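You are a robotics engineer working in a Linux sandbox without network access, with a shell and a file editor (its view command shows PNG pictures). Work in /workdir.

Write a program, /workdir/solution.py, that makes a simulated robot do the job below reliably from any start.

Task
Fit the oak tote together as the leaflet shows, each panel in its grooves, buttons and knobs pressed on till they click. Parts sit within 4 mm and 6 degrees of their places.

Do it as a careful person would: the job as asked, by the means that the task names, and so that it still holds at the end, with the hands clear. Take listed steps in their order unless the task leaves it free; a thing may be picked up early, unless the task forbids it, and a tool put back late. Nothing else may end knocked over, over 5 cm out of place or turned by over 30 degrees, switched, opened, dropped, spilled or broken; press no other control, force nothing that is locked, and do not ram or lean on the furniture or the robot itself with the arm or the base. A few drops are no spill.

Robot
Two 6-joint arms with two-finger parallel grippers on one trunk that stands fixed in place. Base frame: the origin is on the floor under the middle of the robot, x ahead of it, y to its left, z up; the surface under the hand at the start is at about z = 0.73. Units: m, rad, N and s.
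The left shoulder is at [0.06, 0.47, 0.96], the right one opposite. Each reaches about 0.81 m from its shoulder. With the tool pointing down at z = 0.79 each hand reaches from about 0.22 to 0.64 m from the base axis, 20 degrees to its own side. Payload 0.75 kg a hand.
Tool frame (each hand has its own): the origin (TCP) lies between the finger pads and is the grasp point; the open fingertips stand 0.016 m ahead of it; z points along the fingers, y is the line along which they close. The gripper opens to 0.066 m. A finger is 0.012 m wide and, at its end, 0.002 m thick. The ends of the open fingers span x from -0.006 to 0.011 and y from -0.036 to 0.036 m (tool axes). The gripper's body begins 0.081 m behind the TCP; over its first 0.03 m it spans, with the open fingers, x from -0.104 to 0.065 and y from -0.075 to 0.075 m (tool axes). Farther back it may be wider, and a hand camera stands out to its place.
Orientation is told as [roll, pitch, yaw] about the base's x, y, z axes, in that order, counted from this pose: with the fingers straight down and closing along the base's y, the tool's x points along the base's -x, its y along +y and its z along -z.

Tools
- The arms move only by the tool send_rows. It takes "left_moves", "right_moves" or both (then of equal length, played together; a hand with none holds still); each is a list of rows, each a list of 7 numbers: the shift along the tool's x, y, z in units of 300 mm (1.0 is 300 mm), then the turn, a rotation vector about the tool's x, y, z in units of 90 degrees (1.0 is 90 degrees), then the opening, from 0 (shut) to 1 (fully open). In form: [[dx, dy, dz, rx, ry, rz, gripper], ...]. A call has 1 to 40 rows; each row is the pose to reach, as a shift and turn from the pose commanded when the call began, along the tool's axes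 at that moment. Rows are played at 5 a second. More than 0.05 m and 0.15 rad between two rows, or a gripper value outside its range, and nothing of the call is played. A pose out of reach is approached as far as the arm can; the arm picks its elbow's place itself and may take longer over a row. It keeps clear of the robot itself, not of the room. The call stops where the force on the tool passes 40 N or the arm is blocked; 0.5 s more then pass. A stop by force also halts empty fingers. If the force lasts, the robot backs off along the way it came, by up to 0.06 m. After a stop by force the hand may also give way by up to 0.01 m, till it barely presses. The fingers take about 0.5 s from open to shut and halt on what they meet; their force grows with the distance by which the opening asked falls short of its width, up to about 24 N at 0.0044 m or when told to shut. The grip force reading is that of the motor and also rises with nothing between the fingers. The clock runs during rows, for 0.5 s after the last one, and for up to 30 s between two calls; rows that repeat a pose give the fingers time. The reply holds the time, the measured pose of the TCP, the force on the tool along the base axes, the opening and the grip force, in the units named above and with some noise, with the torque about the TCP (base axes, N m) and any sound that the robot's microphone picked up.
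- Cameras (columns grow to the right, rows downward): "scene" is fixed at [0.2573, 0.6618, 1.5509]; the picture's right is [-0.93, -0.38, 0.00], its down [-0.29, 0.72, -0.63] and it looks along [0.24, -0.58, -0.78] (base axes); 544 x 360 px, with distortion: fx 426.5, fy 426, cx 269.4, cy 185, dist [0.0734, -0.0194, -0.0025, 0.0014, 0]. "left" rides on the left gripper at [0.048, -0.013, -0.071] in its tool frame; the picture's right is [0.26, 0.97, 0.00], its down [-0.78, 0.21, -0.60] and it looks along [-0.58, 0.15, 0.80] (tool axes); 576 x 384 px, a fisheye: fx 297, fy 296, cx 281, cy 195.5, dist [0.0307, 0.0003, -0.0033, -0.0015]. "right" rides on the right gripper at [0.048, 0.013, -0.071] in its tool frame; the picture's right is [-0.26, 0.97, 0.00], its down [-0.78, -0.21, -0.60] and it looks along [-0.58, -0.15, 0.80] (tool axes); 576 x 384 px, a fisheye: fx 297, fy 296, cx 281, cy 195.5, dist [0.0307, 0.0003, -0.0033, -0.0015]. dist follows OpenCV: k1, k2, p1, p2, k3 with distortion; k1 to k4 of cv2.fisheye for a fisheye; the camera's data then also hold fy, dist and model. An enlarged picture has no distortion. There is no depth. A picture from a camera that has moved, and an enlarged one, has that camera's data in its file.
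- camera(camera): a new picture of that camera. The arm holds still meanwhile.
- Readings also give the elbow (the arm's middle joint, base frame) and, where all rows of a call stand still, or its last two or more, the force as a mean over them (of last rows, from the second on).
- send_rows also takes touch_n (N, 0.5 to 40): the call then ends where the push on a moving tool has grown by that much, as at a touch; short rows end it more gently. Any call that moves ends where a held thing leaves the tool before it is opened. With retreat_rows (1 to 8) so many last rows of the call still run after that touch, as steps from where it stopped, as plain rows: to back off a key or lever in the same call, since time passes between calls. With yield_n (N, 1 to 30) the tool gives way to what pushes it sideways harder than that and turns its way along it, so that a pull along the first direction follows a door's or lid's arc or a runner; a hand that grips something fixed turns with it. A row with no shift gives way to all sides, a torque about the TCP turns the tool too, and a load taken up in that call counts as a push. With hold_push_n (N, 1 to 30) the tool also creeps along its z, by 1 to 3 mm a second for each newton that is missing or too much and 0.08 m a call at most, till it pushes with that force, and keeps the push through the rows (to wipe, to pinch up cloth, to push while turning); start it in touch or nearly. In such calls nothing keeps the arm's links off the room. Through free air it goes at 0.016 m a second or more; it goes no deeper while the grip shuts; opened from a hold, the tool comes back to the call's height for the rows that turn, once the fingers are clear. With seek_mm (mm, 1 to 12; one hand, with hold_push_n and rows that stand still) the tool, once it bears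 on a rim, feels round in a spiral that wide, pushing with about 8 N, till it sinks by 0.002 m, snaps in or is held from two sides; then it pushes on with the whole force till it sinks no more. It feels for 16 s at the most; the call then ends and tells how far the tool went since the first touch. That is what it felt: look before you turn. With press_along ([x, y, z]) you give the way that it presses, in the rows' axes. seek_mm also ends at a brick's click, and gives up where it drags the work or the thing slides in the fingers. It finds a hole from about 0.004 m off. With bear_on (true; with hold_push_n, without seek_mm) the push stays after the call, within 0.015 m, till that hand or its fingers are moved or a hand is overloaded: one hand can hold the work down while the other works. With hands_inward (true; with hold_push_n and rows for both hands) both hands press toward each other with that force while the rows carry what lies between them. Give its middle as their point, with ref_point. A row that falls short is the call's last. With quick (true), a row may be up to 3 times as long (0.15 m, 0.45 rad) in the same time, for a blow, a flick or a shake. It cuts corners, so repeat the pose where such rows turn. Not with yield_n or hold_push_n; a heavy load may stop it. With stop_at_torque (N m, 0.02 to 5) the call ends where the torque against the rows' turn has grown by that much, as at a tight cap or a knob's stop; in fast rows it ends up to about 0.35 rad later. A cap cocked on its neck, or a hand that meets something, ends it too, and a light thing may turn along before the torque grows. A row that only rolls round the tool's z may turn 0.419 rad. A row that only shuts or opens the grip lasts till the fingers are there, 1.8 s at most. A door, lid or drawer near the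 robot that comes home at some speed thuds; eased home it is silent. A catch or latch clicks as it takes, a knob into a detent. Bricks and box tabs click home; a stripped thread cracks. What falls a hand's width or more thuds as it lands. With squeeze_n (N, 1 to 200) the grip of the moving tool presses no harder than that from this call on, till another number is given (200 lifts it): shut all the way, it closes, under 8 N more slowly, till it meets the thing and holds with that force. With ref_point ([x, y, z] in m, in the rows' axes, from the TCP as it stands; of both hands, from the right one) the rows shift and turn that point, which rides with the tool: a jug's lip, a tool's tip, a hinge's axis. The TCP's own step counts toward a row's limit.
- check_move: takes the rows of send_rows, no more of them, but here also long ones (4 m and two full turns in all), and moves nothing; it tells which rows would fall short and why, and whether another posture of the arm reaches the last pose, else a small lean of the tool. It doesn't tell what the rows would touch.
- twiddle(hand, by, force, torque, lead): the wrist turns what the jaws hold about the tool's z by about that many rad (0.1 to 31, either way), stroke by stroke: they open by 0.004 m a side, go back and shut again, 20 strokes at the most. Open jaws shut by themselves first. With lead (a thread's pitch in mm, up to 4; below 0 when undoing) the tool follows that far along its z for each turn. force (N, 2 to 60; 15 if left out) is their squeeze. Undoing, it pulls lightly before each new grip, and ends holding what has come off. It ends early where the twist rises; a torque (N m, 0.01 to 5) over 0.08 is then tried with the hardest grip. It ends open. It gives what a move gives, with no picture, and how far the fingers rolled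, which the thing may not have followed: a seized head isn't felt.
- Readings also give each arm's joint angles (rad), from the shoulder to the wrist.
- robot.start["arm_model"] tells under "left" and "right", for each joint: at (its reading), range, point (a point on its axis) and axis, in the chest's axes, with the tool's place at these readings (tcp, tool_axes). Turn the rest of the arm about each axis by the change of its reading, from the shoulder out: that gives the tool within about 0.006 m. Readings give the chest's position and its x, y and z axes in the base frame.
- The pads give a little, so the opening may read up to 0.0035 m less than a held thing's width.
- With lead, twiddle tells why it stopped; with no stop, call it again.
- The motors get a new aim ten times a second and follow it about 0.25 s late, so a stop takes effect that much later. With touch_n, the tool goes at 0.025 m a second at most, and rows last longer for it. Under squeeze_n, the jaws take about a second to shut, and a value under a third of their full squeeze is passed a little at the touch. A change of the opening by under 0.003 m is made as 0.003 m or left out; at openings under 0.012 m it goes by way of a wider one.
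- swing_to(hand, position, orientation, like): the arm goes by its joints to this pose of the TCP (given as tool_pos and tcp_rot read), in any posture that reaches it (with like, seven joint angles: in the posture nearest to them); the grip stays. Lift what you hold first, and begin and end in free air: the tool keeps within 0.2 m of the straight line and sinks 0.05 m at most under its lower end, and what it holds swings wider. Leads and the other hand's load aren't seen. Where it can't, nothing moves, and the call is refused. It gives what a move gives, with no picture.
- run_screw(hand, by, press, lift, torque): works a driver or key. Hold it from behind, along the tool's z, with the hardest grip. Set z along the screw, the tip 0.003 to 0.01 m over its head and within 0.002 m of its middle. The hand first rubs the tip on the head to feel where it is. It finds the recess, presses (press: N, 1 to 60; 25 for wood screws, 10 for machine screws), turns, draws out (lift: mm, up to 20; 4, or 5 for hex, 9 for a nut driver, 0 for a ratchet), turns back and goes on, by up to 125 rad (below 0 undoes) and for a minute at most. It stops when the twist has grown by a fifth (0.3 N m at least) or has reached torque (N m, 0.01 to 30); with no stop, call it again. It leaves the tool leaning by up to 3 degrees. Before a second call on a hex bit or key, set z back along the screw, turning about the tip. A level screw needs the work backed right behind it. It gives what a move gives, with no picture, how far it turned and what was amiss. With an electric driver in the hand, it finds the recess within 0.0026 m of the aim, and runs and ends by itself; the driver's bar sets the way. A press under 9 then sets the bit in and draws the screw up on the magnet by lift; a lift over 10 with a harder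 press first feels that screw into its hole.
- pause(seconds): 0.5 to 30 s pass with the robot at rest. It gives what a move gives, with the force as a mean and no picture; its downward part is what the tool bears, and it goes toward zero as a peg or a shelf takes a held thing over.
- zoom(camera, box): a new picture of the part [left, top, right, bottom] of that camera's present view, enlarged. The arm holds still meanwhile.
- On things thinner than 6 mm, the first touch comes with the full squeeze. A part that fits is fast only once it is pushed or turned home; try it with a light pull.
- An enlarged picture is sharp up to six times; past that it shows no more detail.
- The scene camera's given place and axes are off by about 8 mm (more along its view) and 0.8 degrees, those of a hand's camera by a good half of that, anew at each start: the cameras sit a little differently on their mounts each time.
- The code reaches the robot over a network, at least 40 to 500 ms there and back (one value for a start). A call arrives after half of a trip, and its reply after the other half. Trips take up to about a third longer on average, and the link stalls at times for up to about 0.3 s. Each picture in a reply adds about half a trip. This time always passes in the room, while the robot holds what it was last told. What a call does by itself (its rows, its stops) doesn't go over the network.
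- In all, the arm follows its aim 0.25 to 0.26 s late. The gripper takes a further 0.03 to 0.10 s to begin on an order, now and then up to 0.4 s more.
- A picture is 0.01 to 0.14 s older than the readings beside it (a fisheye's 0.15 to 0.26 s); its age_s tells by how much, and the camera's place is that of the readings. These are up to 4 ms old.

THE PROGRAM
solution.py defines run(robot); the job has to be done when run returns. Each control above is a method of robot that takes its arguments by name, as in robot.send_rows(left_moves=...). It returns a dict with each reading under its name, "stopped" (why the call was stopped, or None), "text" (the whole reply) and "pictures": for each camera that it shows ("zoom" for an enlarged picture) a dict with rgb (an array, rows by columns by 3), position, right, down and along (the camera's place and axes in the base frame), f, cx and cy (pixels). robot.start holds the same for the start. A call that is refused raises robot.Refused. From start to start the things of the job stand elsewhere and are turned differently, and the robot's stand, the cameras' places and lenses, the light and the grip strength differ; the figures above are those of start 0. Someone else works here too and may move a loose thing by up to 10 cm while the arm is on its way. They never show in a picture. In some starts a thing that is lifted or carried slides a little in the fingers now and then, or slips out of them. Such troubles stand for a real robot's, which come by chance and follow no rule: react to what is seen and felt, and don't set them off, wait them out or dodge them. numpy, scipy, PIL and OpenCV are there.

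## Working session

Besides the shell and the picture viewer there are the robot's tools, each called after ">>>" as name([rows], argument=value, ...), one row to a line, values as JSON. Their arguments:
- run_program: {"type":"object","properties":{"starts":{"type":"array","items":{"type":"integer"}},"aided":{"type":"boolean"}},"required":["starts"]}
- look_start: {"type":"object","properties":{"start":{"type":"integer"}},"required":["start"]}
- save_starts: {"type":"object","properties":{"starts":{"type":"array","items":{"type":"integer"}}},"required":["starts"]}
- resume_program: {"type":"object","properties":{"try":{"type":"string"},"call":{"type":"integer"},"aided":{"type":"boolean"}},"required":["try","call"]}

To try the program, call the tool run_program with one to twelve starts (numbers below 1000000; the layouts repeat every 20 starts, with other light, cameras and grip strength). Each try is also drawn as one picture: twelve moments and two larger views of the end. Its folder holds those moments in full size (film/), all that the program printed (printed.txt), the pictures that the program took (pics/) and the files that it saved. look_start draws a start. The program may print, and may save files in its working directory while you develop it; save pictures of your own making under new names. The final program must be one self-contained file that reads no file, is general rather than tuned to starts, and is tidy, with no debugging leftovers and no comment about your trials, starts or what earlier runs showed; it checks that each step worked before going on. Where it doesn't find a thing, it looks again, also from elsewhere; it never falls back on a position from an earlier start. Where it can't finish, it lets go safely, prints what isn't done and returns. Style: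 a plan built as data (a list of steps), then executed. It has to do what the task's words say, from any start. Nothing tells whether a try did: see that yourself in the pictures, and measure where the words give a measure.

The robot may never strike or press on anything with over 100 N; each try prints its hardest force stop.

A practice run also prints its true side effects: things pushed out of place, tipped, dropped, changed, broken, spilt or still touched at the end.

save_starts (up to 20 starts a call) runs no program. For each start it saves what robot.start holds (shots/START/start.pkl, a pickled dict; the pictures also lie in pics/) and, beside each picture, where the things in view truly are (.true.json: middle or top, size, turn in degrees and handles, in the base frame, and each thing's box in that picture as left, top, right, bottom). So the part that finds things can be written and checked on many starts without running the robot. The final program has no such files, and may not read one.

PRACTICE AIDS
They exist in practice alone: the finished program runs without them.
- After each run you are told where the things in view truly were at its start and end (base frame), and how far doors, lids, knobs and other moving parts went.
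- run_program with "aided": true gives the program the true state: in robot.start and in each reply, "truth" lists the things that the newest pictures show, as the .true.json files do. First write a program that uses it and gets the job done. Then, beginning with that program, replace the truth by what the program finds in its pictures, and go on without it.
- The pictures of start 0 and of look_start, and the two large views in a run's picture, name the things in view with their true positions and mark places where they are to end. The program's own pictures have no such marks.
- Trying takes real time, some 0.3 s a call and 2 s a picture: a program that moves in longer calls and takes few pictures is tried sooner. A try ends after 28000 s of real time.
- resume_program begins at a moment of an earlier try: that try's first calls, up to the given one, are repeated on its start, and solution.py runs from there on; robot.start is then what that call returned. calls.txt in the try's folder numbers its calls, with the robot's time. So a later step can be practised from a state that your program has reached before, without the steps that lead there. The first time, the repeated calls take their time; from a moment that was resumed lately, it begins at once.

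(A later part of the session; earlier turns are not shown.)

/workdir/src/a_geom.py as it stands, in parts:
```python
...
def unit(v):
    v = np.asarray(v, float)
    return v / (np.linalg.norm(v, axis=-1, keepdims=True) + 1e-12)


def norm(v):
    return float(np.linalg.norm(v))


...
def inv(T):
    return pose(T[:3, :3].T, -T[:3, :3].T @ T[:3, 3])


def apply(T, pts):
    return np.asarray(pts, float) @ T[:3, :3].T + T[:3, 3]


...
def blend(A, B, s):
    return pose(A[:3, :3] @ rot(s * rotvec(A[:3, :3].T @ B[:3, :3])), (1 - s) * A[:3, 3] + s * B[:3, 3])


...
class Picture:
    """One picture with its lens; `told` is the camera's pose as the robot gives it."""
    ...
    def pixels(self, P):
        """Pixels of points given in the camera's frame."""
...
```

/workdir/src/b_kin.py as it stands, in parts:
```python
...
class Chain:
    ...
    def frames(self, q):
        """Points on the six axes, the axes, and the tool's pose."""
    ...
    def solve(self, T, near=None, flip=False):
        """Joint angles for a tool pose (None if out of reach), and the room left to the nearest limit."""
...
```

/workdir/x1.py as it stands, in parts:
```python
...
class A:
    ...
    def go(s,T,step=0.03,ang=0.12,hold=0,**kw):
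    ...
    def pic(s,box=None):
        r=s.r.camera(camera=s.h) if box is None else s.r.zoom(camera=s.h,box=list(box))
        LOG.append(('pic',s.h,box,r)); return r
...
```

>>> run_program(starts=[0])

```text
start 0: the program ran to its end; ended at 103 s after 74 calls; force stops 0; side effects: none; picture: runs/004_start0/film.png
truly, at the start (base frame, m): corner post middle [0.591, 0.397, 0.787], turned -169.0 degrees; corner post middle [0.593, 0.229, 0.787], turned 108.0 degrees; corner post middle [0.356, 0.16, 0.787], turned -177.0 degrees; corner post middle [0.533, 0.177, 0.787], turned -68.0 degrees; tall post middle [0.52, 0.225, 0.835], turned -90.0 degrees; tall post middle [0.52, 0.291, 0.835], turned -90.0 degrees; ply panel middle [0.335, -0.23, 0.778], turned -90.0 degrees; ply panel middle [0.381, -0.23, 0.778], turned -90.0 degrees; ply panel middle [0.427, -0.23, 0.778], turned -90.0 degrees; ply panel middle [0.473, -0.23, 0.778], turned -90.0 degrees; ply panel middle [0.519, -0.23, 0.778], turned -90.0 degrees; ply panel middle [0.565, -0.23, 0.778], turned -90.0 degrees; carrying bar middle [0.307, -0.034, 0.749], turned 59.0 degrees; red button middle [0.274, 0.323, 0.746], turned -153.0 degrees; red button middle [0.631, 0.167, 0.748], turned -100.0 degrees; red button middle [0.379, 0.342, 0.748], turned -111.0 degrees
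truly, at the end (base frame, m): corner post middle [0.591, 0.397, 0.787], turned -169.0 degrees; corner post middle [0.593, 0.229, 0.787], turned 108.0 degrees; corner post middle [0.356, 0.16, 0.787], turned -177.0 degrees; corner post middle [0.533, 0.177, 0.787], turned -68.0 degrees; tall post middle [0.52, 0.225, 0.835], turned -90.0 degrees; tall post middle [0.52, 0.291, 0.835], turned -90.0 degrees; ply panel middle [0.335, -0.23, 0.778], turned -90.0 degrees; ply panel middle [0.381, -0.23, 0.778], turned -90.0 degrees; ply panel middle [0.427, -0.23, 0.778], turned -90.0 degrees; ply panel middle [0.473, -0.23, 0.778], turned -90.0 degrees; ply panel middle [0.519, -0.23, 0.778], turned -90.0 degrees; ply panel middle [0.565, -0.23, 0.778], turned -90.0 degrees; carrying bar middle [0.307, -0.034, 0.749], turned 59.0 degrees; red button middle [0.274, 0.323, 0.746], turned -153.0 degrees; red button middle [0.631, 0.167, 0.748], turned -100.0 degrees; red button middle [0.379, 0.342, 0.748], turned -111.0 degrees
eg [-0.69  1.09  0.06] F [0.2, 0.8, -1.7] None []
(0, 0, 0) right t 65.8 err mm [-38.2   1.4   5.7] deg [-0.23  0.69  0.12] F [8.6, 10.4, 2.6] None []
(0, 0, -4) right t 66.9 err mm [-37.9   2.    8.3] deg [-0.    0.57  0.11] F [6.6, 8.6, 3.7] None []
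right t 68.6 err mm [-37.4   1.7   8.1] deg [-0.11  0.4   0.11] F [7.4, 8.3, 2.6] None []
0.0331 0.2
right t 71.0 err mm [-37.9   1.    8.2] deg [-0.34  0.52  0.12] F [-5.2, -4.9, -2.0] None []
0.0 19.0
right t 73.5 err mm [-37.    1.3   7.6] deg [-0.11  0.29  0.11] F [7.0, 7.9, 2.2] None []
0.0658 0.0
right t 77.7 err mm [-36.    2.8   9.8] deg [ 0.69 -0.23  0.12] F [5.0, 2.8, 3.0] None []
(0.42, 0.08, 1.0, 0, 0) (array([ 0.82551531,  0.67389474,  0.75517852, -0.        ,  1.71251939,
        0.82551531]), 0.4592641408208672)
left t 80.8 err mm [ 1.6 -0.3  0.2] deg [ 0.    0.   -0.29] F [-12.5, 12.2, -6.1] None []
(0.42, 0.08, 0.93, -45, 0) (array([ 0.82551531,  0.6660347 ,  1.00312327, -0.        ,  1.47243468,
        0.04011715]), 0.5556952959846403)
left t 83.9 err mm [ 1.6 -2.1  0.5] deg [0.04 0.12 0.42] F [3.8, -3.3, 2.8] None []
(0.42, 0.08, 0.93, -90, 0) (array([ 0.82551531,  0.6660347 ,  1.00312327, -0.        ,  1.47243468,
       -0.74528101]), 0.5556952959846403)
left t 87.0 err mm [-0.3 -0.5 -4.5] deg [0.29 0.46 0.1 ] F [9.2, -9.1, 0.8] None []
(0.42, 0.05, 0.93, -90, 30) (array([ 0.7269966 ,  0.50015954,  1.38170502,  0.47707382,  0.95030499,
       -1.06396813]), 0.7215704584204822)
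left t 89.7 err mm [ -1.8  -0.8 -10.4] deg [ 1.01  1.05 -0.32] F [9.5, -8.3, -1.5] None []
(0.45, 0.05, 0.95, -45, 30) (array([ 0.83038214,  0.45162432,  1.3927714 , -0.03216231,  0.77429489,
        0.061961  ]), 0.7701056790801734)
left t 92.9 err mm [ -0.3   0.6 -12.2] deg [ 0.99  0.84 -0.15] F [-2.2, 1.7, -3.7] None []
(0.42, 0.08, 1.0, 0, 30) (array([ 0.98272375,  0.39937164,  1.30636472, -0.46907835,  1.16868206,
        1.11047475]), 0.8223583565071508)
left t 96.1 err mm [ 0.2  1.  -9.9] deg [ 0.95  0.89 -0.27] F [-1.2, 3.8, -3.5] None []
(0.4, 0.25, 1.0, 0, 0) (array([ 0.574439  ,  0.16676605,  1.5590287 , -0.        ,  1.4157979 ,
        0.574439  ]), 0.7833121020662579)
left t 99.0 err mm [ 3.6 -1.7 -7.3] deg [-0.    0.52  0.17] F [10.4, -6.0, -0.1] None []
(0.3, 0.35, 1.05, 0, 0) (array([ 0.46381433, -0.29872343,  1.9181751 , -0.        ,  1.52214099,
        0.46381433]), 0.6769690143714504)
left t 101.9 err mm [ 2.1 -2.  -0.9] deg [-0.4  -0.11 -0.  ] F [6.7, -4.0, 1.8] None []
real 33.40599799156189
```

```bash
cd /workdir; d=$(ls -d runs/* | tail -1); echo $d; ls $d; cat $d/printed.txt
```

```text
runs/004_start0
calls.txt
film
film.png
log.pkl
pics
printed.txt
solution.py
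left t 1.9 err mm [ 1.4 -1.6  0. ] deg [-0.11  0.23 -0.17] F [6.6, -3.2, 4.5] None []
t: 1.9
left_tool_pos: [0.3014, 0.3484, 1.05]
left_tcp_rot: [-0.002, 0.004, -0.003]
left_contact_force: [6.6, -3.2, 4.5]
left_wrist_torque: [0.14, 0.2, 0.02]
left_finger_gap: 0.0661
left_grip_force: 0.1
left_joint angles: [0.464, -0.29, 0.0, 1.909, 0.003, 1.525, 0.461]
left_elbow: [0.034, 0.4832, 1.2649]
right_tool_pos: [0.2842, -0.0462, 1.047]
right_tcp_rot: [-0.012, 0.005, 0.004]
right_contact_force: [2.8, 5.7, 4.0]
right_wrist_torque: [-0.25, 0.03, -0.03]
right_finger_gap: 0.0661
right_grip_force: 0.1
right_joint angles: [1.084, 0.456, 0.0, 0.969, 0.0, 1.731, 1.08]
right_elbow: [0.1469, -0.3061, 1.2032]
left joints allow a turn about the tool's z of: [3.491, -2.443]
chest position: [0.0001, -0.0, 0.9601]
chest axes: [[1.0, 0.0, 0.0], [0.0, 1.0, 0.0], [0.0, 0.0, 1.0]]
(0.45, -0.05, 1.0, 0, 0) (None, -0.16296504758313457)
right t 4.0 err mm [-35.6   0.7  12.7] deg [ 0.    0.23 -0.4 ] F [-3.9, -4.1, -1.2] None []
(0.45, -0.05, 0.9, 0, 0) (array([0.82254615, 0.90758253, 0.65697693, 0.        , 1.5770332 ,
       0.82254615]), 0.3141474725178559)
right t 6.6 err mm [-38.2  -0.9   3.5] deg [-0.57  0.8  -0.4 ] F [10.4, 11.0, 2.4] None []
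(0.45, -0.05, 0.9, 45, 0) (array([0.82254615, 0.90758253, 0.65697693, 0.        , 1.5770332 ,
       0.03714798]), 0.3141474725178559)
right t 9.7 err mm [-37.4   0.1   3.6] deg [-0.36  0.61 -0.31] F [8.2, 9.7, 2.8] None []
(0.45, -0.08, 0.9, 90, 0) (array([ 0.78552638,  0.7790801 ,  0.89853604,  0.        ,  1.46397651,
       -0.78526994]), 0.44264989907992636)
right t 12.8 err mm [-40.5   2.   -0.5] deg [-0.92  0.92 -0.05] F [8.7, 11.4, -1.5] None []
(0.45, -0.05, 0.92, 90, 30) (array([ 0.68746152,  0.58950588,  1.26290635,  0.47918932,  0.99385188,
       -1.08820518]), 0.6322241245791185)
right t 15.5 err mm [-39.6   1.1   0.6] deg [-0.89  1.2   0.29] F [11.0, 9.4, -0.9] None []
(0.48, -0.05, 0.92, 45, 30) (array([ 7.85541292e-01,  5.52790993e-01,  1.32677381e+00, -1.06315959e-04,
        7.38429084e-01,  2.02576244e-04]), 0.668939006814768)
right t 18.7 err mm [-37.7  -1.9   3.9] deg [-0.46  0.96 -0.11] F [-3.4, -3.5, -2.8] None []
(0.48, -0.08, 0.92, 0, 30) (array([ 0.88361378,  0.58955554,  1.26281941, -0.47925535,  0.99400852,
        1.08846839]), 0.6321744567844818)
right t 21.8 err mm [-39.3  -0.9  11.2] deg [0.15 0.49 0.2 ] F [-5.7, -10.0, -0.8] None []
(0.5, -0.1, 0.88, 0, 50) (array([ 0.91122856,  0.59870018,  1.55828116, -1.14329788,  0.72781507,
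        1.71506027]), 0.6230298233761227)
right t 24.1 err mm [-35.6   0.2  15.3] deg [ 0.63 -0.03 -0.46] F [1.1, 1.1, 3.7] None []
(0.42, -0.12, 0.9, -45, 0) (array([0.77145344, 0.5737926 , 1.26689005, 0.        , 1.30091001,
       1.5568516 ]), 0.6479374031743859)
right t 27.9 err mm [-41.9   0.4  -1.2] deg [-1.06  1.05  0.42] F [0.4, -0.1, -5.4] None []
(0.42, -0.12, 0.95, -90, 0) (array([0.77145344, 0.53596133, 1.16144926, 0.        , 1.44418207,
       2.34224977]), 0.685768673438055)
right t 31.0 err mm [-40.    0.7   0.5] deg [-0.98  1.2   0.38] F [-0.2, 0.3, -5.8] None []
(0.42, -0.12, 0.95, 0, 0, 30) (array([0.60737655, 0.3376803 , 1.57452693, 0.51795309, 0.97780082,
       0.36798526]), 0.8840496994117997)
right t 35.7 err mm [-37.5   1.9   8.2] deg [0.08 0.29 0.11] F [4.1, 3.2, 0.0] None []
(0.45, -0.05, 0.9, 0, 0) (array([0.82254615, 0.90758253, 0.65697693, 0.        , 1.5770332 ,
       0.82254615]), 0.3141474725178559)
right t 38.5 err mm [-38.4   2.    9.9] deg [0.4  0.63 0.17] F [-9.1, -11.0, -2.0] None []
taken dict_keys(['stopped', 'text', 'taken', 'pictures'])
1.50 times; it has an f, cx and cy of its own {'position': array([ 0.3642, -0.0356,  0.982 ]), 'right': array([0.252 , 0.9677, 0.0021]), 'down': array([ 0.7826, -0.2051,  0.5879]), 'along': array([ 0.5694, -0.1465, -0.8089]), 'f': 445.6, 'cx': 266.8, 'cy': 474.6, 'age_s': 0.215}
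0.45 times; it has an f, cx and cy of its own {'position': array([ 0.3642, -0.0355,  0.982 ]), 'right': array([0.252 , 0.9677, 0.0021]), 'down': array([ 0.7826, -0.205 ,  0.5879]), 'along': array([ 0.5694, -0.1465, -0.8089]), 'f': 134.3, 'cx': 287.8, 'cy': 287.8, 'age_s': 0.202}
1.10 times; it has an f, cx and cy of its own {'position': array([ 0.3642, -0.0355,  0.982 ]), 'right': array([0.252 , 0.9677, 0.0021]), 'down': array([ 0.7825, -0.205 ,  0.588 ]), 'along': array([ 0.5694, -0.1465, -0.8089]), 'f': 325.3, 'cx': 697.3, 'cy': 697.3, 'age_s': 0.225}
(1, 0, 0) right t 42.0 err mm [-39.2   2.    9.9] deg [0.4  0.52 0.17] F [-6.0, -6.2, -0.3] None []
(2, 0, 0) right t 43.2 err mm [-40.1   1.9  10.4] deg [0.29 0.52 0.23] F [-8.6, -9.0, -1.6] None []
(3, 0, 0) right t 44.3 err mm [-40.    2.   10.6] deg [0.29 0.52 0.11] F [-11.1, -13.3, -1.9] None []
(4, 0, 0) right t 45.4 err mm [-39.4   0.8  11.2] deg [0.4  0.46 0.11] F [-12.2, -13.3, -2.5] None []
(6, 0, 0) right t 46.5 err mm [-39.3   1.3  11.6] deg [0.29 0.52 0.11] F [-12.0, -13.7, -2.5] None []
(4, 0, 0) right t 47.6 err mm [-37.2   1.3  11.2] deg [0.29 0.52 0.11] F [4.8, 4.6, 3.5] None []
(2, 0, 0) right t 48.8 err mm [-36.5  -0.2   6.7] deg [0.  0.8 0. ] F [7.8, 8.1, 2.5] None []
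(0, 0, 0) right t 49.9 err mm [-36.4  -0.9   2.2] deg [-0.4   0.97  0.06] F [10.4, 12.3, 1.1] None []
(-2, 0, 0) right t 51.1 err mm [-37.5  -0.5  -0.9] deg [-0.69  1.2   0.12] F [12.2, 16.4, 0.4] None []
(-4, 0, 0) right t 52.2 err mm [-37.3  -0.7  -1.3] deg [-0.8   1.2   0.01] F [14.2, 16.4, 0.0] None []
(0, 0, 0) right t 53.3 err mm [-40.5   0.8   2.1] deg [-0.52  1.03  0.12] F [-3.7, -4.3, -3.9] None []
(0, 2, 0) right t 54.4 err mm [-39.6  -0.7   4.3] deg [-0.29  0.8   0.12] F [-6.2, -7.6, -4.8] None []
(0, 4, 0) right t 55.7 err mm [-37.8   0.1  10.9] deg [0.29 0.29 0.11] F [-11.5, -13.1, -2.8] None []
(0, 6, 0) right t 56.8 err mm [-37.   -0.4  12.1] deg [ 0.29  0.29 -0.  ] F [-10.2, -13.6, -2.2] None []
(0, 2, 0) right t 57.9 err mm [-39.5   0.7   2.8] deg [-0.4   0.92  0.  ] F [10.3, 11.8, 1.0] None []
(0, -2, 0) right t 59.0 err mm [-40.7   1.1  -1.2] deg [-0.8   1.2   0.12] F [13.4, 16.5, 0.3] None []
(0, 0, 0) right t 60.2 err mm [-40.5  -1.1  -1.2] deg [-0.8   1.2   0.12] F [-2.1, -1.7, -4.9] None []
(0, 0, 2) right t 61.3 err mm [-39.7  -0.2  -0.6] deg [-0.57  1.09  0.12] F [-3.3, -4.5, -4.3] None []
(0, 0, 4) right t 62.5 err mm [-39.1   0.5   1.5] deg [-0.52  0.92  0.12] F [-4.7, -4.4, -4.1] None []
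(0, 0, 8) right t 63.6 err mm [-39.7  -0.4  -2.2] deg [-0.69  1.09  0.06] F [-0.9, -0.3, -4.8] None []
(0, 0, 4) right t 64.7 err mm [-39.7  -0.5   2.3] deg [-0.69  1.09  0.06] F [0.2, 0.8, -1.7] None []
(0, 0, 0) right t 65.8 err mm [-38.2   1.4   5.7] deg [-0.23  0.69  0.12] F [8.6, 10.4, 2.6] None []
(0, 0, -4) right t 66.9 err mm [-37.9   2.    8.3] deg [-0.    0.57  0.11] F [6.6, 8.6, 3.7] None []
right t 68.6 err mm [-37.4   1.7   8.1] deg [-0.11  0.4   0.11] F [7.4, 8.3, 2.6] None []
0.0331 0.2
right t 71.0 err mm [-37.9   1.    8.2] deg [-0.34  0.52  0.12] F [-5.2, -4.9, -2.0] None []
0.0 19.0
right t 73.5 err mm [-37.    1.3   7.6] deg [-0.11  0.29  0.11] F [7.0, 7.9, 2.2] None []
0.0658 0.0
right t 77.7 err mm [-36.    2.8   9.8] deg [ 0.69 -0.23  0.12] F [5.0, 2.8, 3.0] None []
(0.42, 0.08, 1.0, 0, 0) (array([ 0.82551531,  0.67389474,  0.75517852, -0.        ,  1.71251939,
        0.82551531]), 0.4592641408208672)
left t 80.8 err mm [ 1.6 -0.3  0.2] deg [ 0.    0.   -0.29] F [-12.5, 12.2, -6.1] None []
(0.42, 0.08, 0.93, -45, 0) (array([ 0.82551531,  0.6660347 ,  1.00312327, -0.        ,  1.47243468,
        0.04011715]), 0.5556952959846403)
left t 83.9 err mm [ 1.6 -2.1  0.5] deg [0.04 0.12 0.42] F [3.8, -3.3, 2.8] None []
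(0.42, 0.08, 0.93, -90, 0) (array([ 0.82551531,  0.6660347 ,  1.00312327, -0.        ,  1.47243468,
       -0.74528101]), 0.5556952959846403)
left t 87.0 err mm [-0.3 -0.5 -4.5] deg [0.29 0.46 0.1 ] F [9.2, -9.1, 0.8] None []
(0.42, 0.05, 0.93, -90, 30) (array([ 0.7269966 ,  0.50015954,  1.38170502,  0.47707382,  0.95030499,
       -1.06396813]), 0.7215704584204822)
left t 89.7 err mm [ -1.8  -0.8 -10.4] deg [ 1.01  1.05 -0.32] F [9.5, -8.3, -1.5] None []
(0.45, 0.05, 0.95, -45, 30) (array([ 0.83038214,  0.45162432,  1.3927714 , -0.03216231,  0.77429489,
        0.061961  ]), 0.7701056790801734)
left t 92.9 err mm [ -0.3   0.6 -12.2] deg [ 0.99  0.84 -0.15] F [-2.2, 1.7, -3.7] None []
(0.42, 0.08, 1.0, 0, 30) (array([ 0.98272375,  0.39937164,  1.30636472, -0.46907835,  1.16868206,
        1.11047475]), 0.8223583565071508)
left t 96.1 err mm [ 0.2  1.  -9.9] deg [ 0.95  0.89 -0.27] F [-1.2, 3.8, -3.5] None []
(0.4, 0.25, 1.0, 0, 0) (array([ 0.574439  ,  0.16676605,  1.5590287 , -0.        ,  1.4157979 ,
        0.574439  ]), 0.7833121020662579)
left t 99.0 err mm [ 3.6 -1.7 -7.3] deg [-0.    0.52  0.17] F [10.4, -6.0, -0.1] None []
(0.3, 0.35, 1.05, 0, 0) (array([ 0.46381433, -0.29872343,  1.9181751 , -0.        ,  1.52214099,
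        0.46381433]), 0.6769690143714504)
left t 101.9 err mm [ 2.1 -2.  -0.9] deg [-0.4  -0.11 -0.  ] F [6.7, -4.0, 1.8] None []
real 33.40599799156189
```

```bash
cd /workdir; cat > dev.py <<'EOF'
import pickle,glob,os,json,sys
import numpy as np, cv2
np.set_printoptions(precision=4,suppress=True,linewidth=160)
def sheet(ims,cols,path='tmp/a.png',scale=1.0,rgb=True):
    h=max(i.shape[0] for i in ims); w=max(i.shape[1] for i in ims)
    out=np.zeros((h*((len(ims)+cols-1)//cols),w*cols,3),np.uint8)
    for k,i in enumerate(ims):
        if i.ndim==2: i=np.dstack([i]*3)
        out[k//cols*h:k//cols*h+i.shape[0],k%cols*w:k%cols*w+i.shape[1]]=i
    if scale!=1: out=cv2.resize(out,None,fx=scale,fy=scale,interpolation=cv2.INTER_AREA if scale<1 else cv2.INTER_CUBIC)
    cv2.imwrite(path,out[...,::-1] if rgb else out)
def last(n=-1): return sorted(glob.glob('runs/*'))[n]
EOF
cat > t1.py <<'EOF'
from dev import *
exec(open('src/a_geom.py').read()+open('src/b_kin.py').read())
LOG=pickle.load(open('runs/004_start0/log.pkl','rb'))
pics=[list(l[3]['pictures'].values())[0]['rgb'] for l in LOG if l[0]=='pic']
print([p.shape for p in pics][10:16])
sheet([pics[i] for i in (0,1,4,7,12,14,15,16,21)],3)
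st=LOG[0][3]
ch={h:Chain(st['arm_model'][h],np.array(st['chest position'])) for h in('left','right')}
k=0
for l in LOG:
    if l[0]=='move':
        h=l[1]; r=l[3]; T=l[2].copy()
        if h=='right': T[0,3]-=0.0385
        q=np.array(r[h+'_joint angles'])[[0,1,3,4,5,6]]
        qc,_=ch[h].solve(T,q)
        P,A,Tm=ch[h].frames(q)
        J=np.vstack([np.cross(A,Tm[:3,3]-P).T,A.T])
        tau=J.T@np.r_[r[h+'_contact_force'],r[h+'_wrist_torque']]
        k+=1
        if qc is not None and (k<36 or h=='left'): print(h[0],np.round((qc-q)*1000).astype(int),np.round(tau,2))
EOF
python3 t1.py
```

```text
[(384, 576, 3), (384, 576, 3), (576, 576, 3), (576, 576, 3), (576, 576, 3), (384, 576, 3)]
l [ 0 -9  9 -3 -3  3] [-0.05 -0.31 -2.68 -0.05 -1.22  0.02]
r [   5 -122  280   -3 -161   -4] [ 0.15  0.08  0.51 -0.03  0.84  0.04]
r [  3 -15  39  -3 -43  -2] [-0.46 -1.88 -3.89 -0.23 -2.72 -0.03]
r [  3 -13  37  -3 -36  -2] [-0.02 -1.97 -3.47  0.08 -2.25 -0.  ]
r [ -6 -20  34   0 -36  -3] [ 0.56 -0.24 -3.39  0.2  -3.02  0.01]
r [ -1 -13  30  12 -40 -20] [-1.2   0.18 -3.39  0.14 -2.42 -0.03]
r [  6   0  19 -16 -38  15] [0.08 1.68 2.33 0.13 1.04 0.05]
r [  4  17  14 -24 -24  30] [-1.47  0.51  3.06  0.24  1.96  0.03]
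r [  6  25  17 -38 -12  46] [-0.24 -1.95 -1.57 -0.4   0.21  0.08]
r [ -5 -12  16  -2 -29   2] [-0.14  2.31  1.22 -0.16 -0.3  -0.03]
r [ -1 -18  30  -5 -38   8] [ 0.2   2.44  1.34 -0.   -0.36 -0.03]
r [  0   1  26   5 -30 -15] [-0.44 -0.08 -1.52  0.09 -1.06 -0.02]
r [  3  -4  42 -12 -39   8] [-0.03  1.61  3.61  0.07  2.65 -0.  ]
r [  2  -3  38 -12 -38   7] [0.34 0.39 1.82 0.19 1.51 0.01]
r [  0   0  34 -12 -38   5] [0.43 1.22 2.99 0.24 2.2  0.03]
r [  1   1  35 -12 -38   4] [-0.04  1.59  4.14  0.03  3.16  0.02]
r [  2   3  32 -12 -37   5] [ 0.43  1.94  4.45  0.19  3.28 -0.  ]
r [  2   1  38 -12 -40   4] [0.15 1.96 4.46 0.11 3.35 0.02]
r [  5  -5  50 -12 -45   7] [-0.38 -1.99 -2.24 -0.05 -1.06  0.  ]
r [  7 -14  46 -10 -44   9] [-0.37 -1.72 -3.01 -0.04 -1.97 -0.02]
r [  7 -18  44  -9 -41  10] [ 0.02 -1.27 -3.76  0.1  -2.96 -0.03]
r [  6 -24  43  -9 -42  10] [ 0.66 -1.14 -4.55  0.32 -3.76 -0.02]
r [  6 -27  45  -9 -42   9] [-0.25 -1.08 -4.82  0.02 -4.08  0.01]
r [  0 -13  32  -9 -36   3] [0.02 2.16 2.16 0.05 0.82 0.03]
r [  2  -5  25  -9 -33   5] [-0.06  2.93  3.42  0.06  1.7   0.01]
r [  5   2  32  -9 -35   8] [ 0.27  2.09  4.4   0.14  3.17 -0.01]
r [  7   1  38  -9 -39   8] [-0.45  1.75  4.1  -0.08  3.11 -0.02]
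r [  0 -14  37  -9 -40   3] [-0.24 -1.17 -3.59  0.03 -2.85  0.02]
r [ -1 -24  39  -9 -42   3] [ 0.11 -1.2  -4.78  0.13 -3.96  0.03]
r [  1 -15  25  -9 -34   5] [ 0.31  2.67  1.89  0.17  0.34 -0.02]
r [  1 -16  28  -9 -31   5] [-0.19  2.34  2.22  0.    0.76 -0.  ]
r [  1 -17  36  -9 -37   5] [ 0.46  2.29  2.35  0.19  0.95 -0.02]
r [  1 -19  28  -9 -32   5] [ 0.29  2.39  1.31  0.13 -0.14 -0.02]
r [  1 -15  37  -7 -45   5] [0.2  1.16 0.6  0.13 0.12 0.  ]
r [  1 -13  46  -7 -43   5] [ 0.03 -1.83 -3.51  0.09 -2.37  0.  ]
l [ 2 -8 17 -2 -8  9] [ 0.5   2.27  4.24  0.3   3.22 -0.02]
l [  0 -13  24  -2 -15  -7] [-0.32 -1.48 -1.8  -0.08 -0.84  0.02]
l [  0 -13   8  -2  -6  -1] [-0.32 -0.6  -2.95 -0.22 -2.31  0.  ]
l [ -3 -22   8   4 -10  -5] [-0.88  0.51 -2.7   0.06 -2.08 -0.07]
l [  1 -21   0  -1  -4   4] [0.24 1.9  1.85 0.17 0.55 0.06]
l [  4 -15  -5  -6   1  10] [-0.78  1.52  1.86  0.26  0.68  0.01]
l [  3 -21   7  -5   8   2] [-0.24  0.2  -3.21 -0.18 -2.64 -0.01]
l [ 1 -8  3 -7  7  3] [ 0.14 -0.11 -2.54  0.06 -1.87  0.01]
```

View /workdir/tmp/a.png

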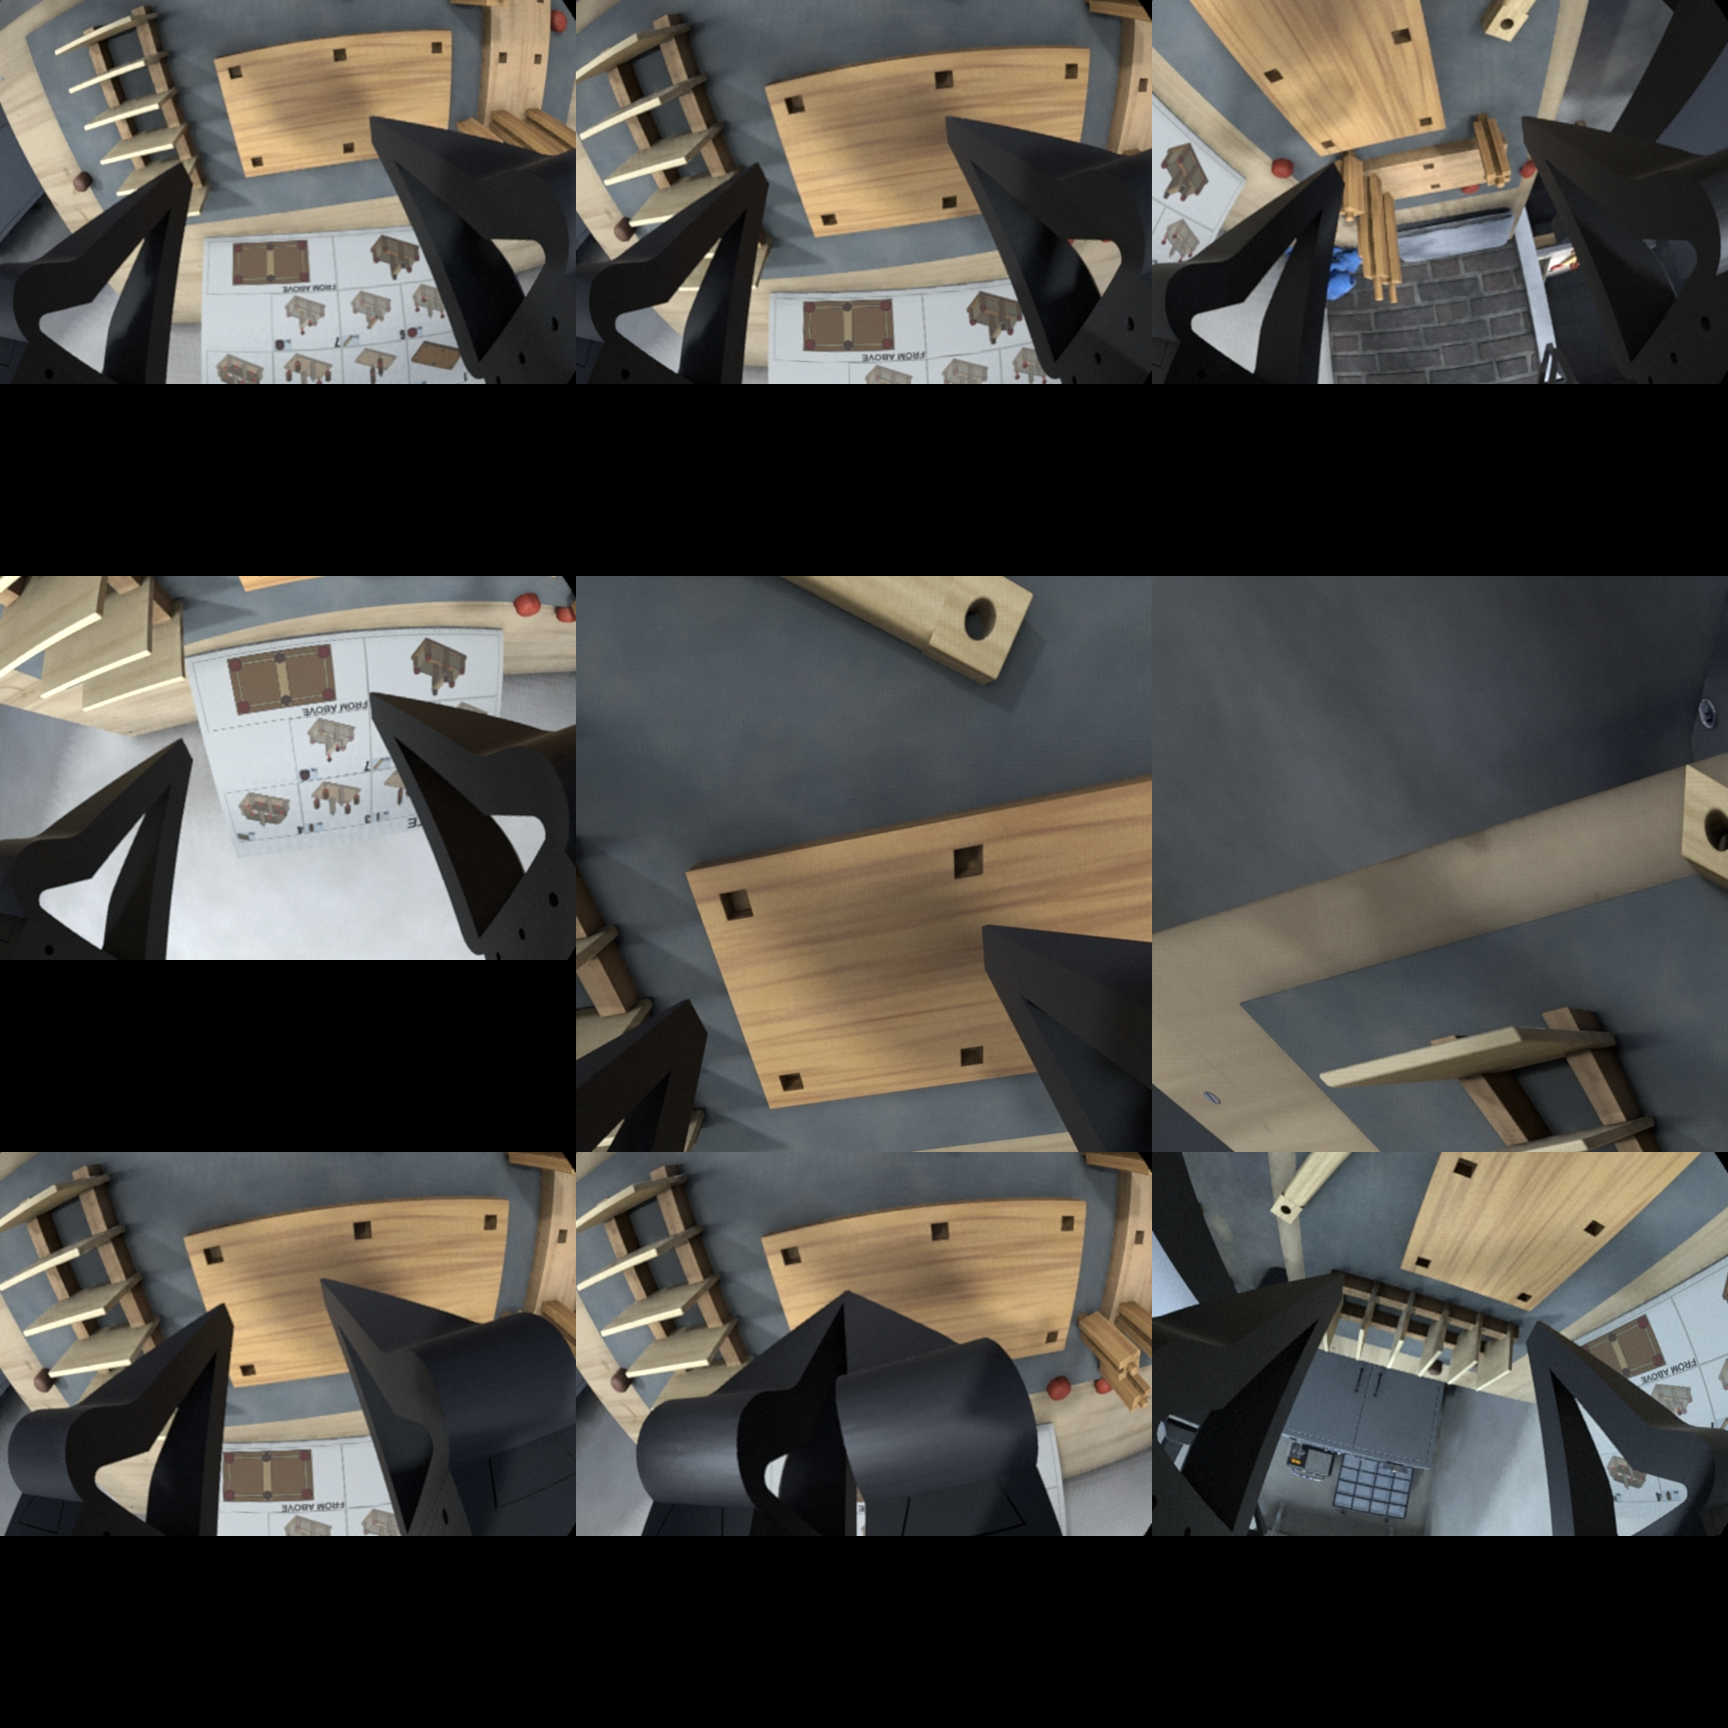

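```bash
cd /workdir; cat > x2.py <<'EOF'
import builtins
OUT=open('out.txt','w')
def print(*a,**k): builtins.print(*a,**k,file=OUT); OUT.flush()
def look(arm,pt,f=450):
    p=Picture(arm.pic()['pictures'][arm.h]) if not hasattr(arm,'lens') else arm.lens
    if not hasattr(arm,'lens'): arm.lens=p; arm.mount=inv(arm.now)@p.told
    d=apply(inv(arm.now@arm.mount),pt)
    uv=p.pixels(d); half=288*297/f*(d[2]/norm(d))**1.5*0.85
    box=[max(0,uv[0]-half),max(0,uv[1]-half),min(576,uv[0]+half),min(384,uv[1]+half)]
    if box[3]-box[1]>10 and box[2]-box[0]>10: return arm.pic([int(b) for b in box])
def run(robot):
    L,R=A(robot,'left'),A(robot,'right')
    LOG.append(('start',None,None,robot.start))
    rng=np.random.default_rng(1)
    B=np.array([.48,.01,.755])
    for arm,other,s in ((R,L,-1),(L,R,1)):
        other.go(P(.25,-s*.33,1.05))
        n=0
        while n<26:
            yaw=rng.uniform(-150,150); tilt=rng.uniform(-25,45); side=rng.uniform(-15,15)
            T=P(0,0,0,yaw,tilt,side)
            view=T[:3,:3]@unit([-.25,0,.97])
            T[:3,3]=B+rng.uniform(-.03,.03,3)*[1,2,0]-view*rng.uniform(.2,.3)-T[:3,:3]@[.048,0,-.071]
            if T[2,3]<.87 or (T[1,3]>.1 and T[2,3]<.96 and T[0,3]>.42) or T[0,3]>.56: continue
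            q,room=arm.ch.solve(T)
            if q is None or room<.2: continue
            path=[blend(arm.cmd,T,u) for u in np.linspace(0,1,12)]
            qs=[arm.ch.solve(p) for p in path]
            if any(q is None or m<.15 for q,m in qs) or np.abs(np.diff([q for q,m in qs],axis=0)).max()>.5: continue
            if min((p[:3,3]-.1*p[:3,2]+k*p[:3,0])[2] for p in path for k in(-.11,.07))<.95 and max(p[1,3] for p in path)>.03: continue
            n+=1
            arm.go(T,hold=2); arm.pic()
        arm.go(P(.3,s*.25,1.05)) if abs(yaw)<100 else (arm.go(P(.33,s*.15,1.05,yaw/2)),arm.go(P(.3,s*.25,1.05)))
    pickle.dump(LOG,open('log.pkl','wb'))
EOF
cat src/a_geom.py src/b_kin.py x1.py x2.py > solution.py
cat > src/c_fit.py <<'EOF'


# --------------------------------------------------------------------------------------
# Shapes, and fitting their edges to pictures
# --------------------------------------------------------------------------------------
class Shape:
    """Straight edges, turned outlines about vertical axes, and boxes that fill the solid."""

    def __init__(self, spacing):
        self.spacing = spacing
        self.P, self.D, self.id = np.zeros((0, 3)), np.zeros((0, 3)), np.zeros(0, int)
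        self.boxes = np.zeros((0, 2, 3))
        self.turned = []

    def line(self, a, b):
        a, b = np.array(a, float), np.array(b, float)
        n = max(3, int(norm(b - a) / self.spacing))
        self.P = np.vstack([self.P, a + np.outer((np.arange(n) + 1) / (n + 1), b - a)])
        self.D = np.vstack([self.D, np.tile(unit(b - a), (n, 1))])
        self.id = np.r_[self.id, np.full(n, self.id.max(initial=-1) + 1)]
        return self

    def loop(self, corners, z):
        for a, b in zip(corners, corners[1:] + corners[:1]):
            self.line((*a, z), (*b, z))
        return self

    def prism(self, corners, z0, z1):
        for c in corners:
            self.line((*c, z0), (*c, z1))
        return self.loop(corners, z0).loop(corners, z1)

    def ring(self, x, y, z, r):
        n = max(16, int(6.3 * r / self.spacing))
        a = np.arange(n) * 2 * math.pi / n
        self.P = np.vstack([self.P, np.column_stack([x + r * np.cos(a), y + r * np.sin(a), np.full(n, z)])])
        self.D = np.vstack([self.D, np.column_stack([-np.sin(a), np.cos(a), 0 * a])])
        self.id = np.r_[self.id, self.id.max(initial=-1) + 1 + np.arange(n) * 4 // n]
        return self

    def solid(self, lo, hi):
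        self.boxes = np.vstack([self.boxes, [[lo, hi]]])
        return self

    def block(self, lo, hi):
        corners = [(lo[0], lo[1]), (hi[0], lo[1]), (hi[0], hi[1]), (lo[0], hi[1])]
        return self.prism(corners, lo[2], hi[2]).solid(lo, hi)

    def edges(self, eye):
        """Points, directions and line numbers of the edges as seen from `eye` (shape's frame)."""
        return self.P, self.D, self.id


def square(x, y, hx, hy=None):
    hy = hx if hy is None else hy
    return [(x - hx, y - hy), (x + hx, y - hy), (x + hx, y + hy), (x - hx, y + hy)]


def hidden(eye, pts, solids, slack=0.0004):
    """Which points are hidden from the eye by the boxes of these (shape, pose) pairs."""
    out = np.zeros(len(pts), bool)
    for shape, T in solids:
        if not len(shape.boxes):
            continue
        Ti = inv(T)
        o = apply(Ti, eye)
        d = apply(Ti, pts) - o
        d[np.abs(d) < 1e-9] = 1e-9
        t0 = (shape.boxes[:, 0] + slack - o)[:, None] / d
        t1 = (shape.boxes[:, 1] - slack - o)[:, None] / d
        enter, leave = np.minimum(t0, t1).max(2), np.maximum(t0, t1).min(2)
        out |= ((enter < leave) & (enter < 1) & (leave > 0)).any(0)
    return out


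def tones(pic):
    """The picture in channels in which an edge counts alike in light and in shade."""
    if not hasattr(pic, "tone"):
        v = np.log(cv2.GaussianBlur(pic.rgb.astype(np.float32), (0, 0), 0.7) + 20)
        chroma = cv2.GaussianBlur(np.dstack([v[..., 0] - v[..., 2], v[..., 0] - v[..., 1]]), (0, 0), 0.8)
        pic.tone = np.dstack([v.mean(2), chroma * np.float32([1.0, 1.2])])
    return pic.tone


def sample(image, uv):
    flat = uv.reshape(len(uv), -1, 2).astype(np.float32)
    out = cv2.remap(image, flat, None, cv2.INTER_LINEAR, borderMode=cv2.BORDER_REPLICATE)
    return out.reshape(uv.shape[:-1] + image.shape[2:])
EOF
```

```text
(no output)
```

>>> run_program(starts=[0,9,13])

```text
start 0: the program ran to its end; ended at 242 s after 109 calls; force stops 0; side effects: none; picture: runs/005_start0/film.png
truly, at the start (base frame, m): corner post middle [0.591, 0.397, 0.787], turned -169.0 degrees; corner post middle [0.593, 0.229, 0.787], turned 108.0 degrees; corner post middle [0.356, 0.16, 0.787], turned -177.0 degrees; corner post middle [0.533, 0.177, 0.787], turned -68.0 degrees; tall post middle [0.52, 0.225, 0.835], turned -90.0 degrees; tall post middle [0.52, 0.291, 0.835], turned -90.0 degrees; ply panel middle [0.335, -0.23, 0.778], turned -90.0 degrees; ply panel middle [0.381, -0.23, 0.778], turned -90.0 degrees; ply panel middle [0.427, -0.23, 0.778], turned -90.0 degrees; ply panel middle [0.473, -0.23, 0.778], turned -90.0 degrees; ply panel middle [0.519, -0.23, 0.778], turned -90.0 degrees; ply panel middle [0.565, -0.23, 0.778], turned -90.0 degrees; carrying bar middle [0.307, -0.034, 0.749], turned 59.0 degrees; red button middle [0.274, 0.323, 0.746], turned -153.0 degrees; red button middle [0.631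, 0.167, 0.748], turned -100.0 degrees; red button middle [0.379, 0.342, 0.748], turned -111.0 degrees
truly, at the end (base frame, m): corner post middle [0.591, 0.397, 0.787], turned -169.0 degrees; corner post middle [0.593, 0.229, 0.787], turned 108.0 degrees; corner post middle [0.356, 0.16, 0.787], turned -177.0 degrees; corner post middle [0.533, 0.177, 0.787], turned -68.0 degrees; tall post middle [0.52, 0.225, 0.835], turned -90.0 degrees; tall post middle [0.52, 0.291, 0.835], turned -90.0 degrees; ply panel middle [0.335, -0.23, 0.778], turned -90.0 degrees; ply panel middle [0.381, -0.23, 0.778], turned -90.0 degrees; ply panel middle [0.427, -0.23, 0.778], turned -90.0 degrees; ply panel middle [0.473, -0.23, 0.778], turned -90.0 degrees; ply panel middle [0.519, -0.23, 0.778], turned -90.0 degrees; ply panel middle [0.565, -0.23, 0.778], turned -90.0 degrees; carrying bar middle [0.307, -0.034, 0.749], turned 59.0 degrees; red button middle [0.274, 0.323, 0.746], turned -153.0 degrees; red button middle [0.631, 0.167, 0.748], turned -100.0 degrees; red button middle [0.379, 0.342, 0.748], turned -111.0 degrees

start 9: the program ran to its end; ended at 221 s after 109 calls; force stops 0; side effects: none; picture: runs/005_start9/film.png
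truly, at the start (base frame, m): corner post middle [0.572, 0.402, 0.787], turned -74.0 degrees; corner post middle [0.637, 0.265, 0.787], turned 155.0 degrees; corner post middle [0.294, 0.423, 0.778], turned -4.0 degrees; corner post middle [0.58, 0.29, 0.787], turned -45.0 degrees; tall post middle [0.52, 0.225, 0.835], turned -90.0 degrees; tall post middle [0.52, 0.291, 0.835], turned -90.0 degrees; ply panel middle [0.335, -0.23, 0.778], turned -90.0 degrees; ply panel middle [0.381, -0.23, 0.778], turned -90.0 degrees; ply panel middle [0.427, -0.23, 0.778], turned -90.0 degrees; ply panel middle [0.473, -0.23, 0.778], turned -90.0 degrees; ply panel middle [0.519, -0.23, 0.778], turned -90.0 degrees; ply panel middle [0.565, -0.23, 0.778], turned -90.0 degrees; carrying bar middle [0.349, -0.08, 0.749], turned 80.0 degrees; red button middle [0.288, 0.336, 0.748], turned -148.0 degrees; red button middle [0.476, 0.364, 0.748], turned 139.0 degrees; red button middle [0.309, 0.12, 0.748], turned 169.0 degrees
truly, at the end (base frame, m): corner post middle [0.572, 0.402, 0.787], turned -74.0 degrees; corner post middle [0.637, 0.265, 0.787], turned 155.0 degrees; corner post middle [0.294, 0.423, 0.778], turned -4.0 degrees; corner post middle [0.58, 0.29, 0.787], turned -45.0 degrees; tall post middle [0.52, 0.225, 0.835], turned -90.0 degrees; tall post middle [0.52, 0.291, 0.835], turned -90.0 degrees; ply panel middle [0.335, -0.23, 0.778], turned -90.0 degrees; ply panel middle [0.381, -0.23, 0.778], turned -90.0 degrees; ply panel middle [0.427, -0.23, 0.778], turned -90.0 degrees; ply panel middle [0.473, -0.23, 0.778], turned -90.0 degrees; ply panel middle [0.519, -0.23, 0.778], turned -90.0 degrees; ply panel middle [0.565, -0.23, 0.778], turned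 -90.0 degrees; carrying bar middle [0.349, -0.08, 0.749], turned 80.0 degrees; red button middle [0.288, 0.336, 0.748], turned -148.0 degrees; red button middle [0.476, 0.364, 0.748], turned 139.0 degrees; red button middle [0.309, 0.12, 0.748], turned 169.0 degrees

start 13: the program ran to its end; ended at 215 s after 109 calls; force stops 0; side effects: none; picture: runs/005_start13/film.png
truly, at the start (base frame, m): corner post middle [0.436, 0.357, 0.787], turned 163.0 degrees; corner post middle [0.567, 0.304, 0.787], turned 62.0 degrees; corner post middle [0.619, 0.334, 0.787], turned -8.0 degrees; corner post middle [0.62, 0.015, 0.787], turned -62.0 degrees; tall post middle [0.52, 0.225, 0.835], turned -90.0 degrees; tall post middle [0.52, 0.291, 0.835], turned -90.0 degrees; ply panel middle [0.335, -0.23, 0.778], turned -90.0 degrees; ply panel middle [0.381, -0.23, 0.778], turned -90.0 degrees; ply panel middle [0.427, -0.23, 0.778], turned -90.0 degrees; ply panel middle [0.473, -0.23, 0.778], turned -90.0 degrees; ply panel middle [0.519, -0.23, 0.778], turned -90.0 degrees; ply panel middle [0.565, -0.23, 0.778], turned -90.0 degrees; carrying bar middle [0.325, 0.117, 0.749], turned -121.0 degrees; red button middle [0.289, 0.339, 0.748], turned -121.0 degrees; red button middle [0.37, 0.426, 0.739], turned -22.0 degrees; red button middle [0.258, 0.237, 0.739], turned 1.0 degrees
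truly, at the end (base frame, m): corner post middle [0.436, 0.357, 0.787], turned 163.0 degrees; corner post middle [0.567, 0.304, 0.787], turned 62.0 degrees; corner post middle [0.619, 0.334, 0.787], turned -8.0 degrees; corner post middle [0.62, 0.015, 0.787], turned -62.0 degrees; tall post middle [0.52, 0.225, 0.835], turned -90.0 degrees; tall post middle [0.52, 0.291, 0.835], turned -90.0 degrees; ply panel middle [0.335, -0.23, 0.778], turned -90.0 degrees; ply panel middle [0.381, -0.23, 0.778], turned -90.0 degrees; ply panel middle [0.427, -0.23, 0.778], turned -90.0 degrees; ply panel middle [0.473, -0.23, 0.778], turned -90.0 degrees; ply panel middle [0.519, -0.23, 0.778], turned -90.0 degrees; ply panel middle [0.565, -0.23, 0.778], turned -90.0 degrees; carrying bar middle [0.325, 0.117, 0.749], turned -121.0 degrees; red button middle [0.289, 0.339, 0.748], turned -121.0 degrees; red button middle [0.37, 0.426, 0.739], turned -22.0 degrees; red button middle [0.258, 0.237, 0.739], turned 1.0 degrees
```

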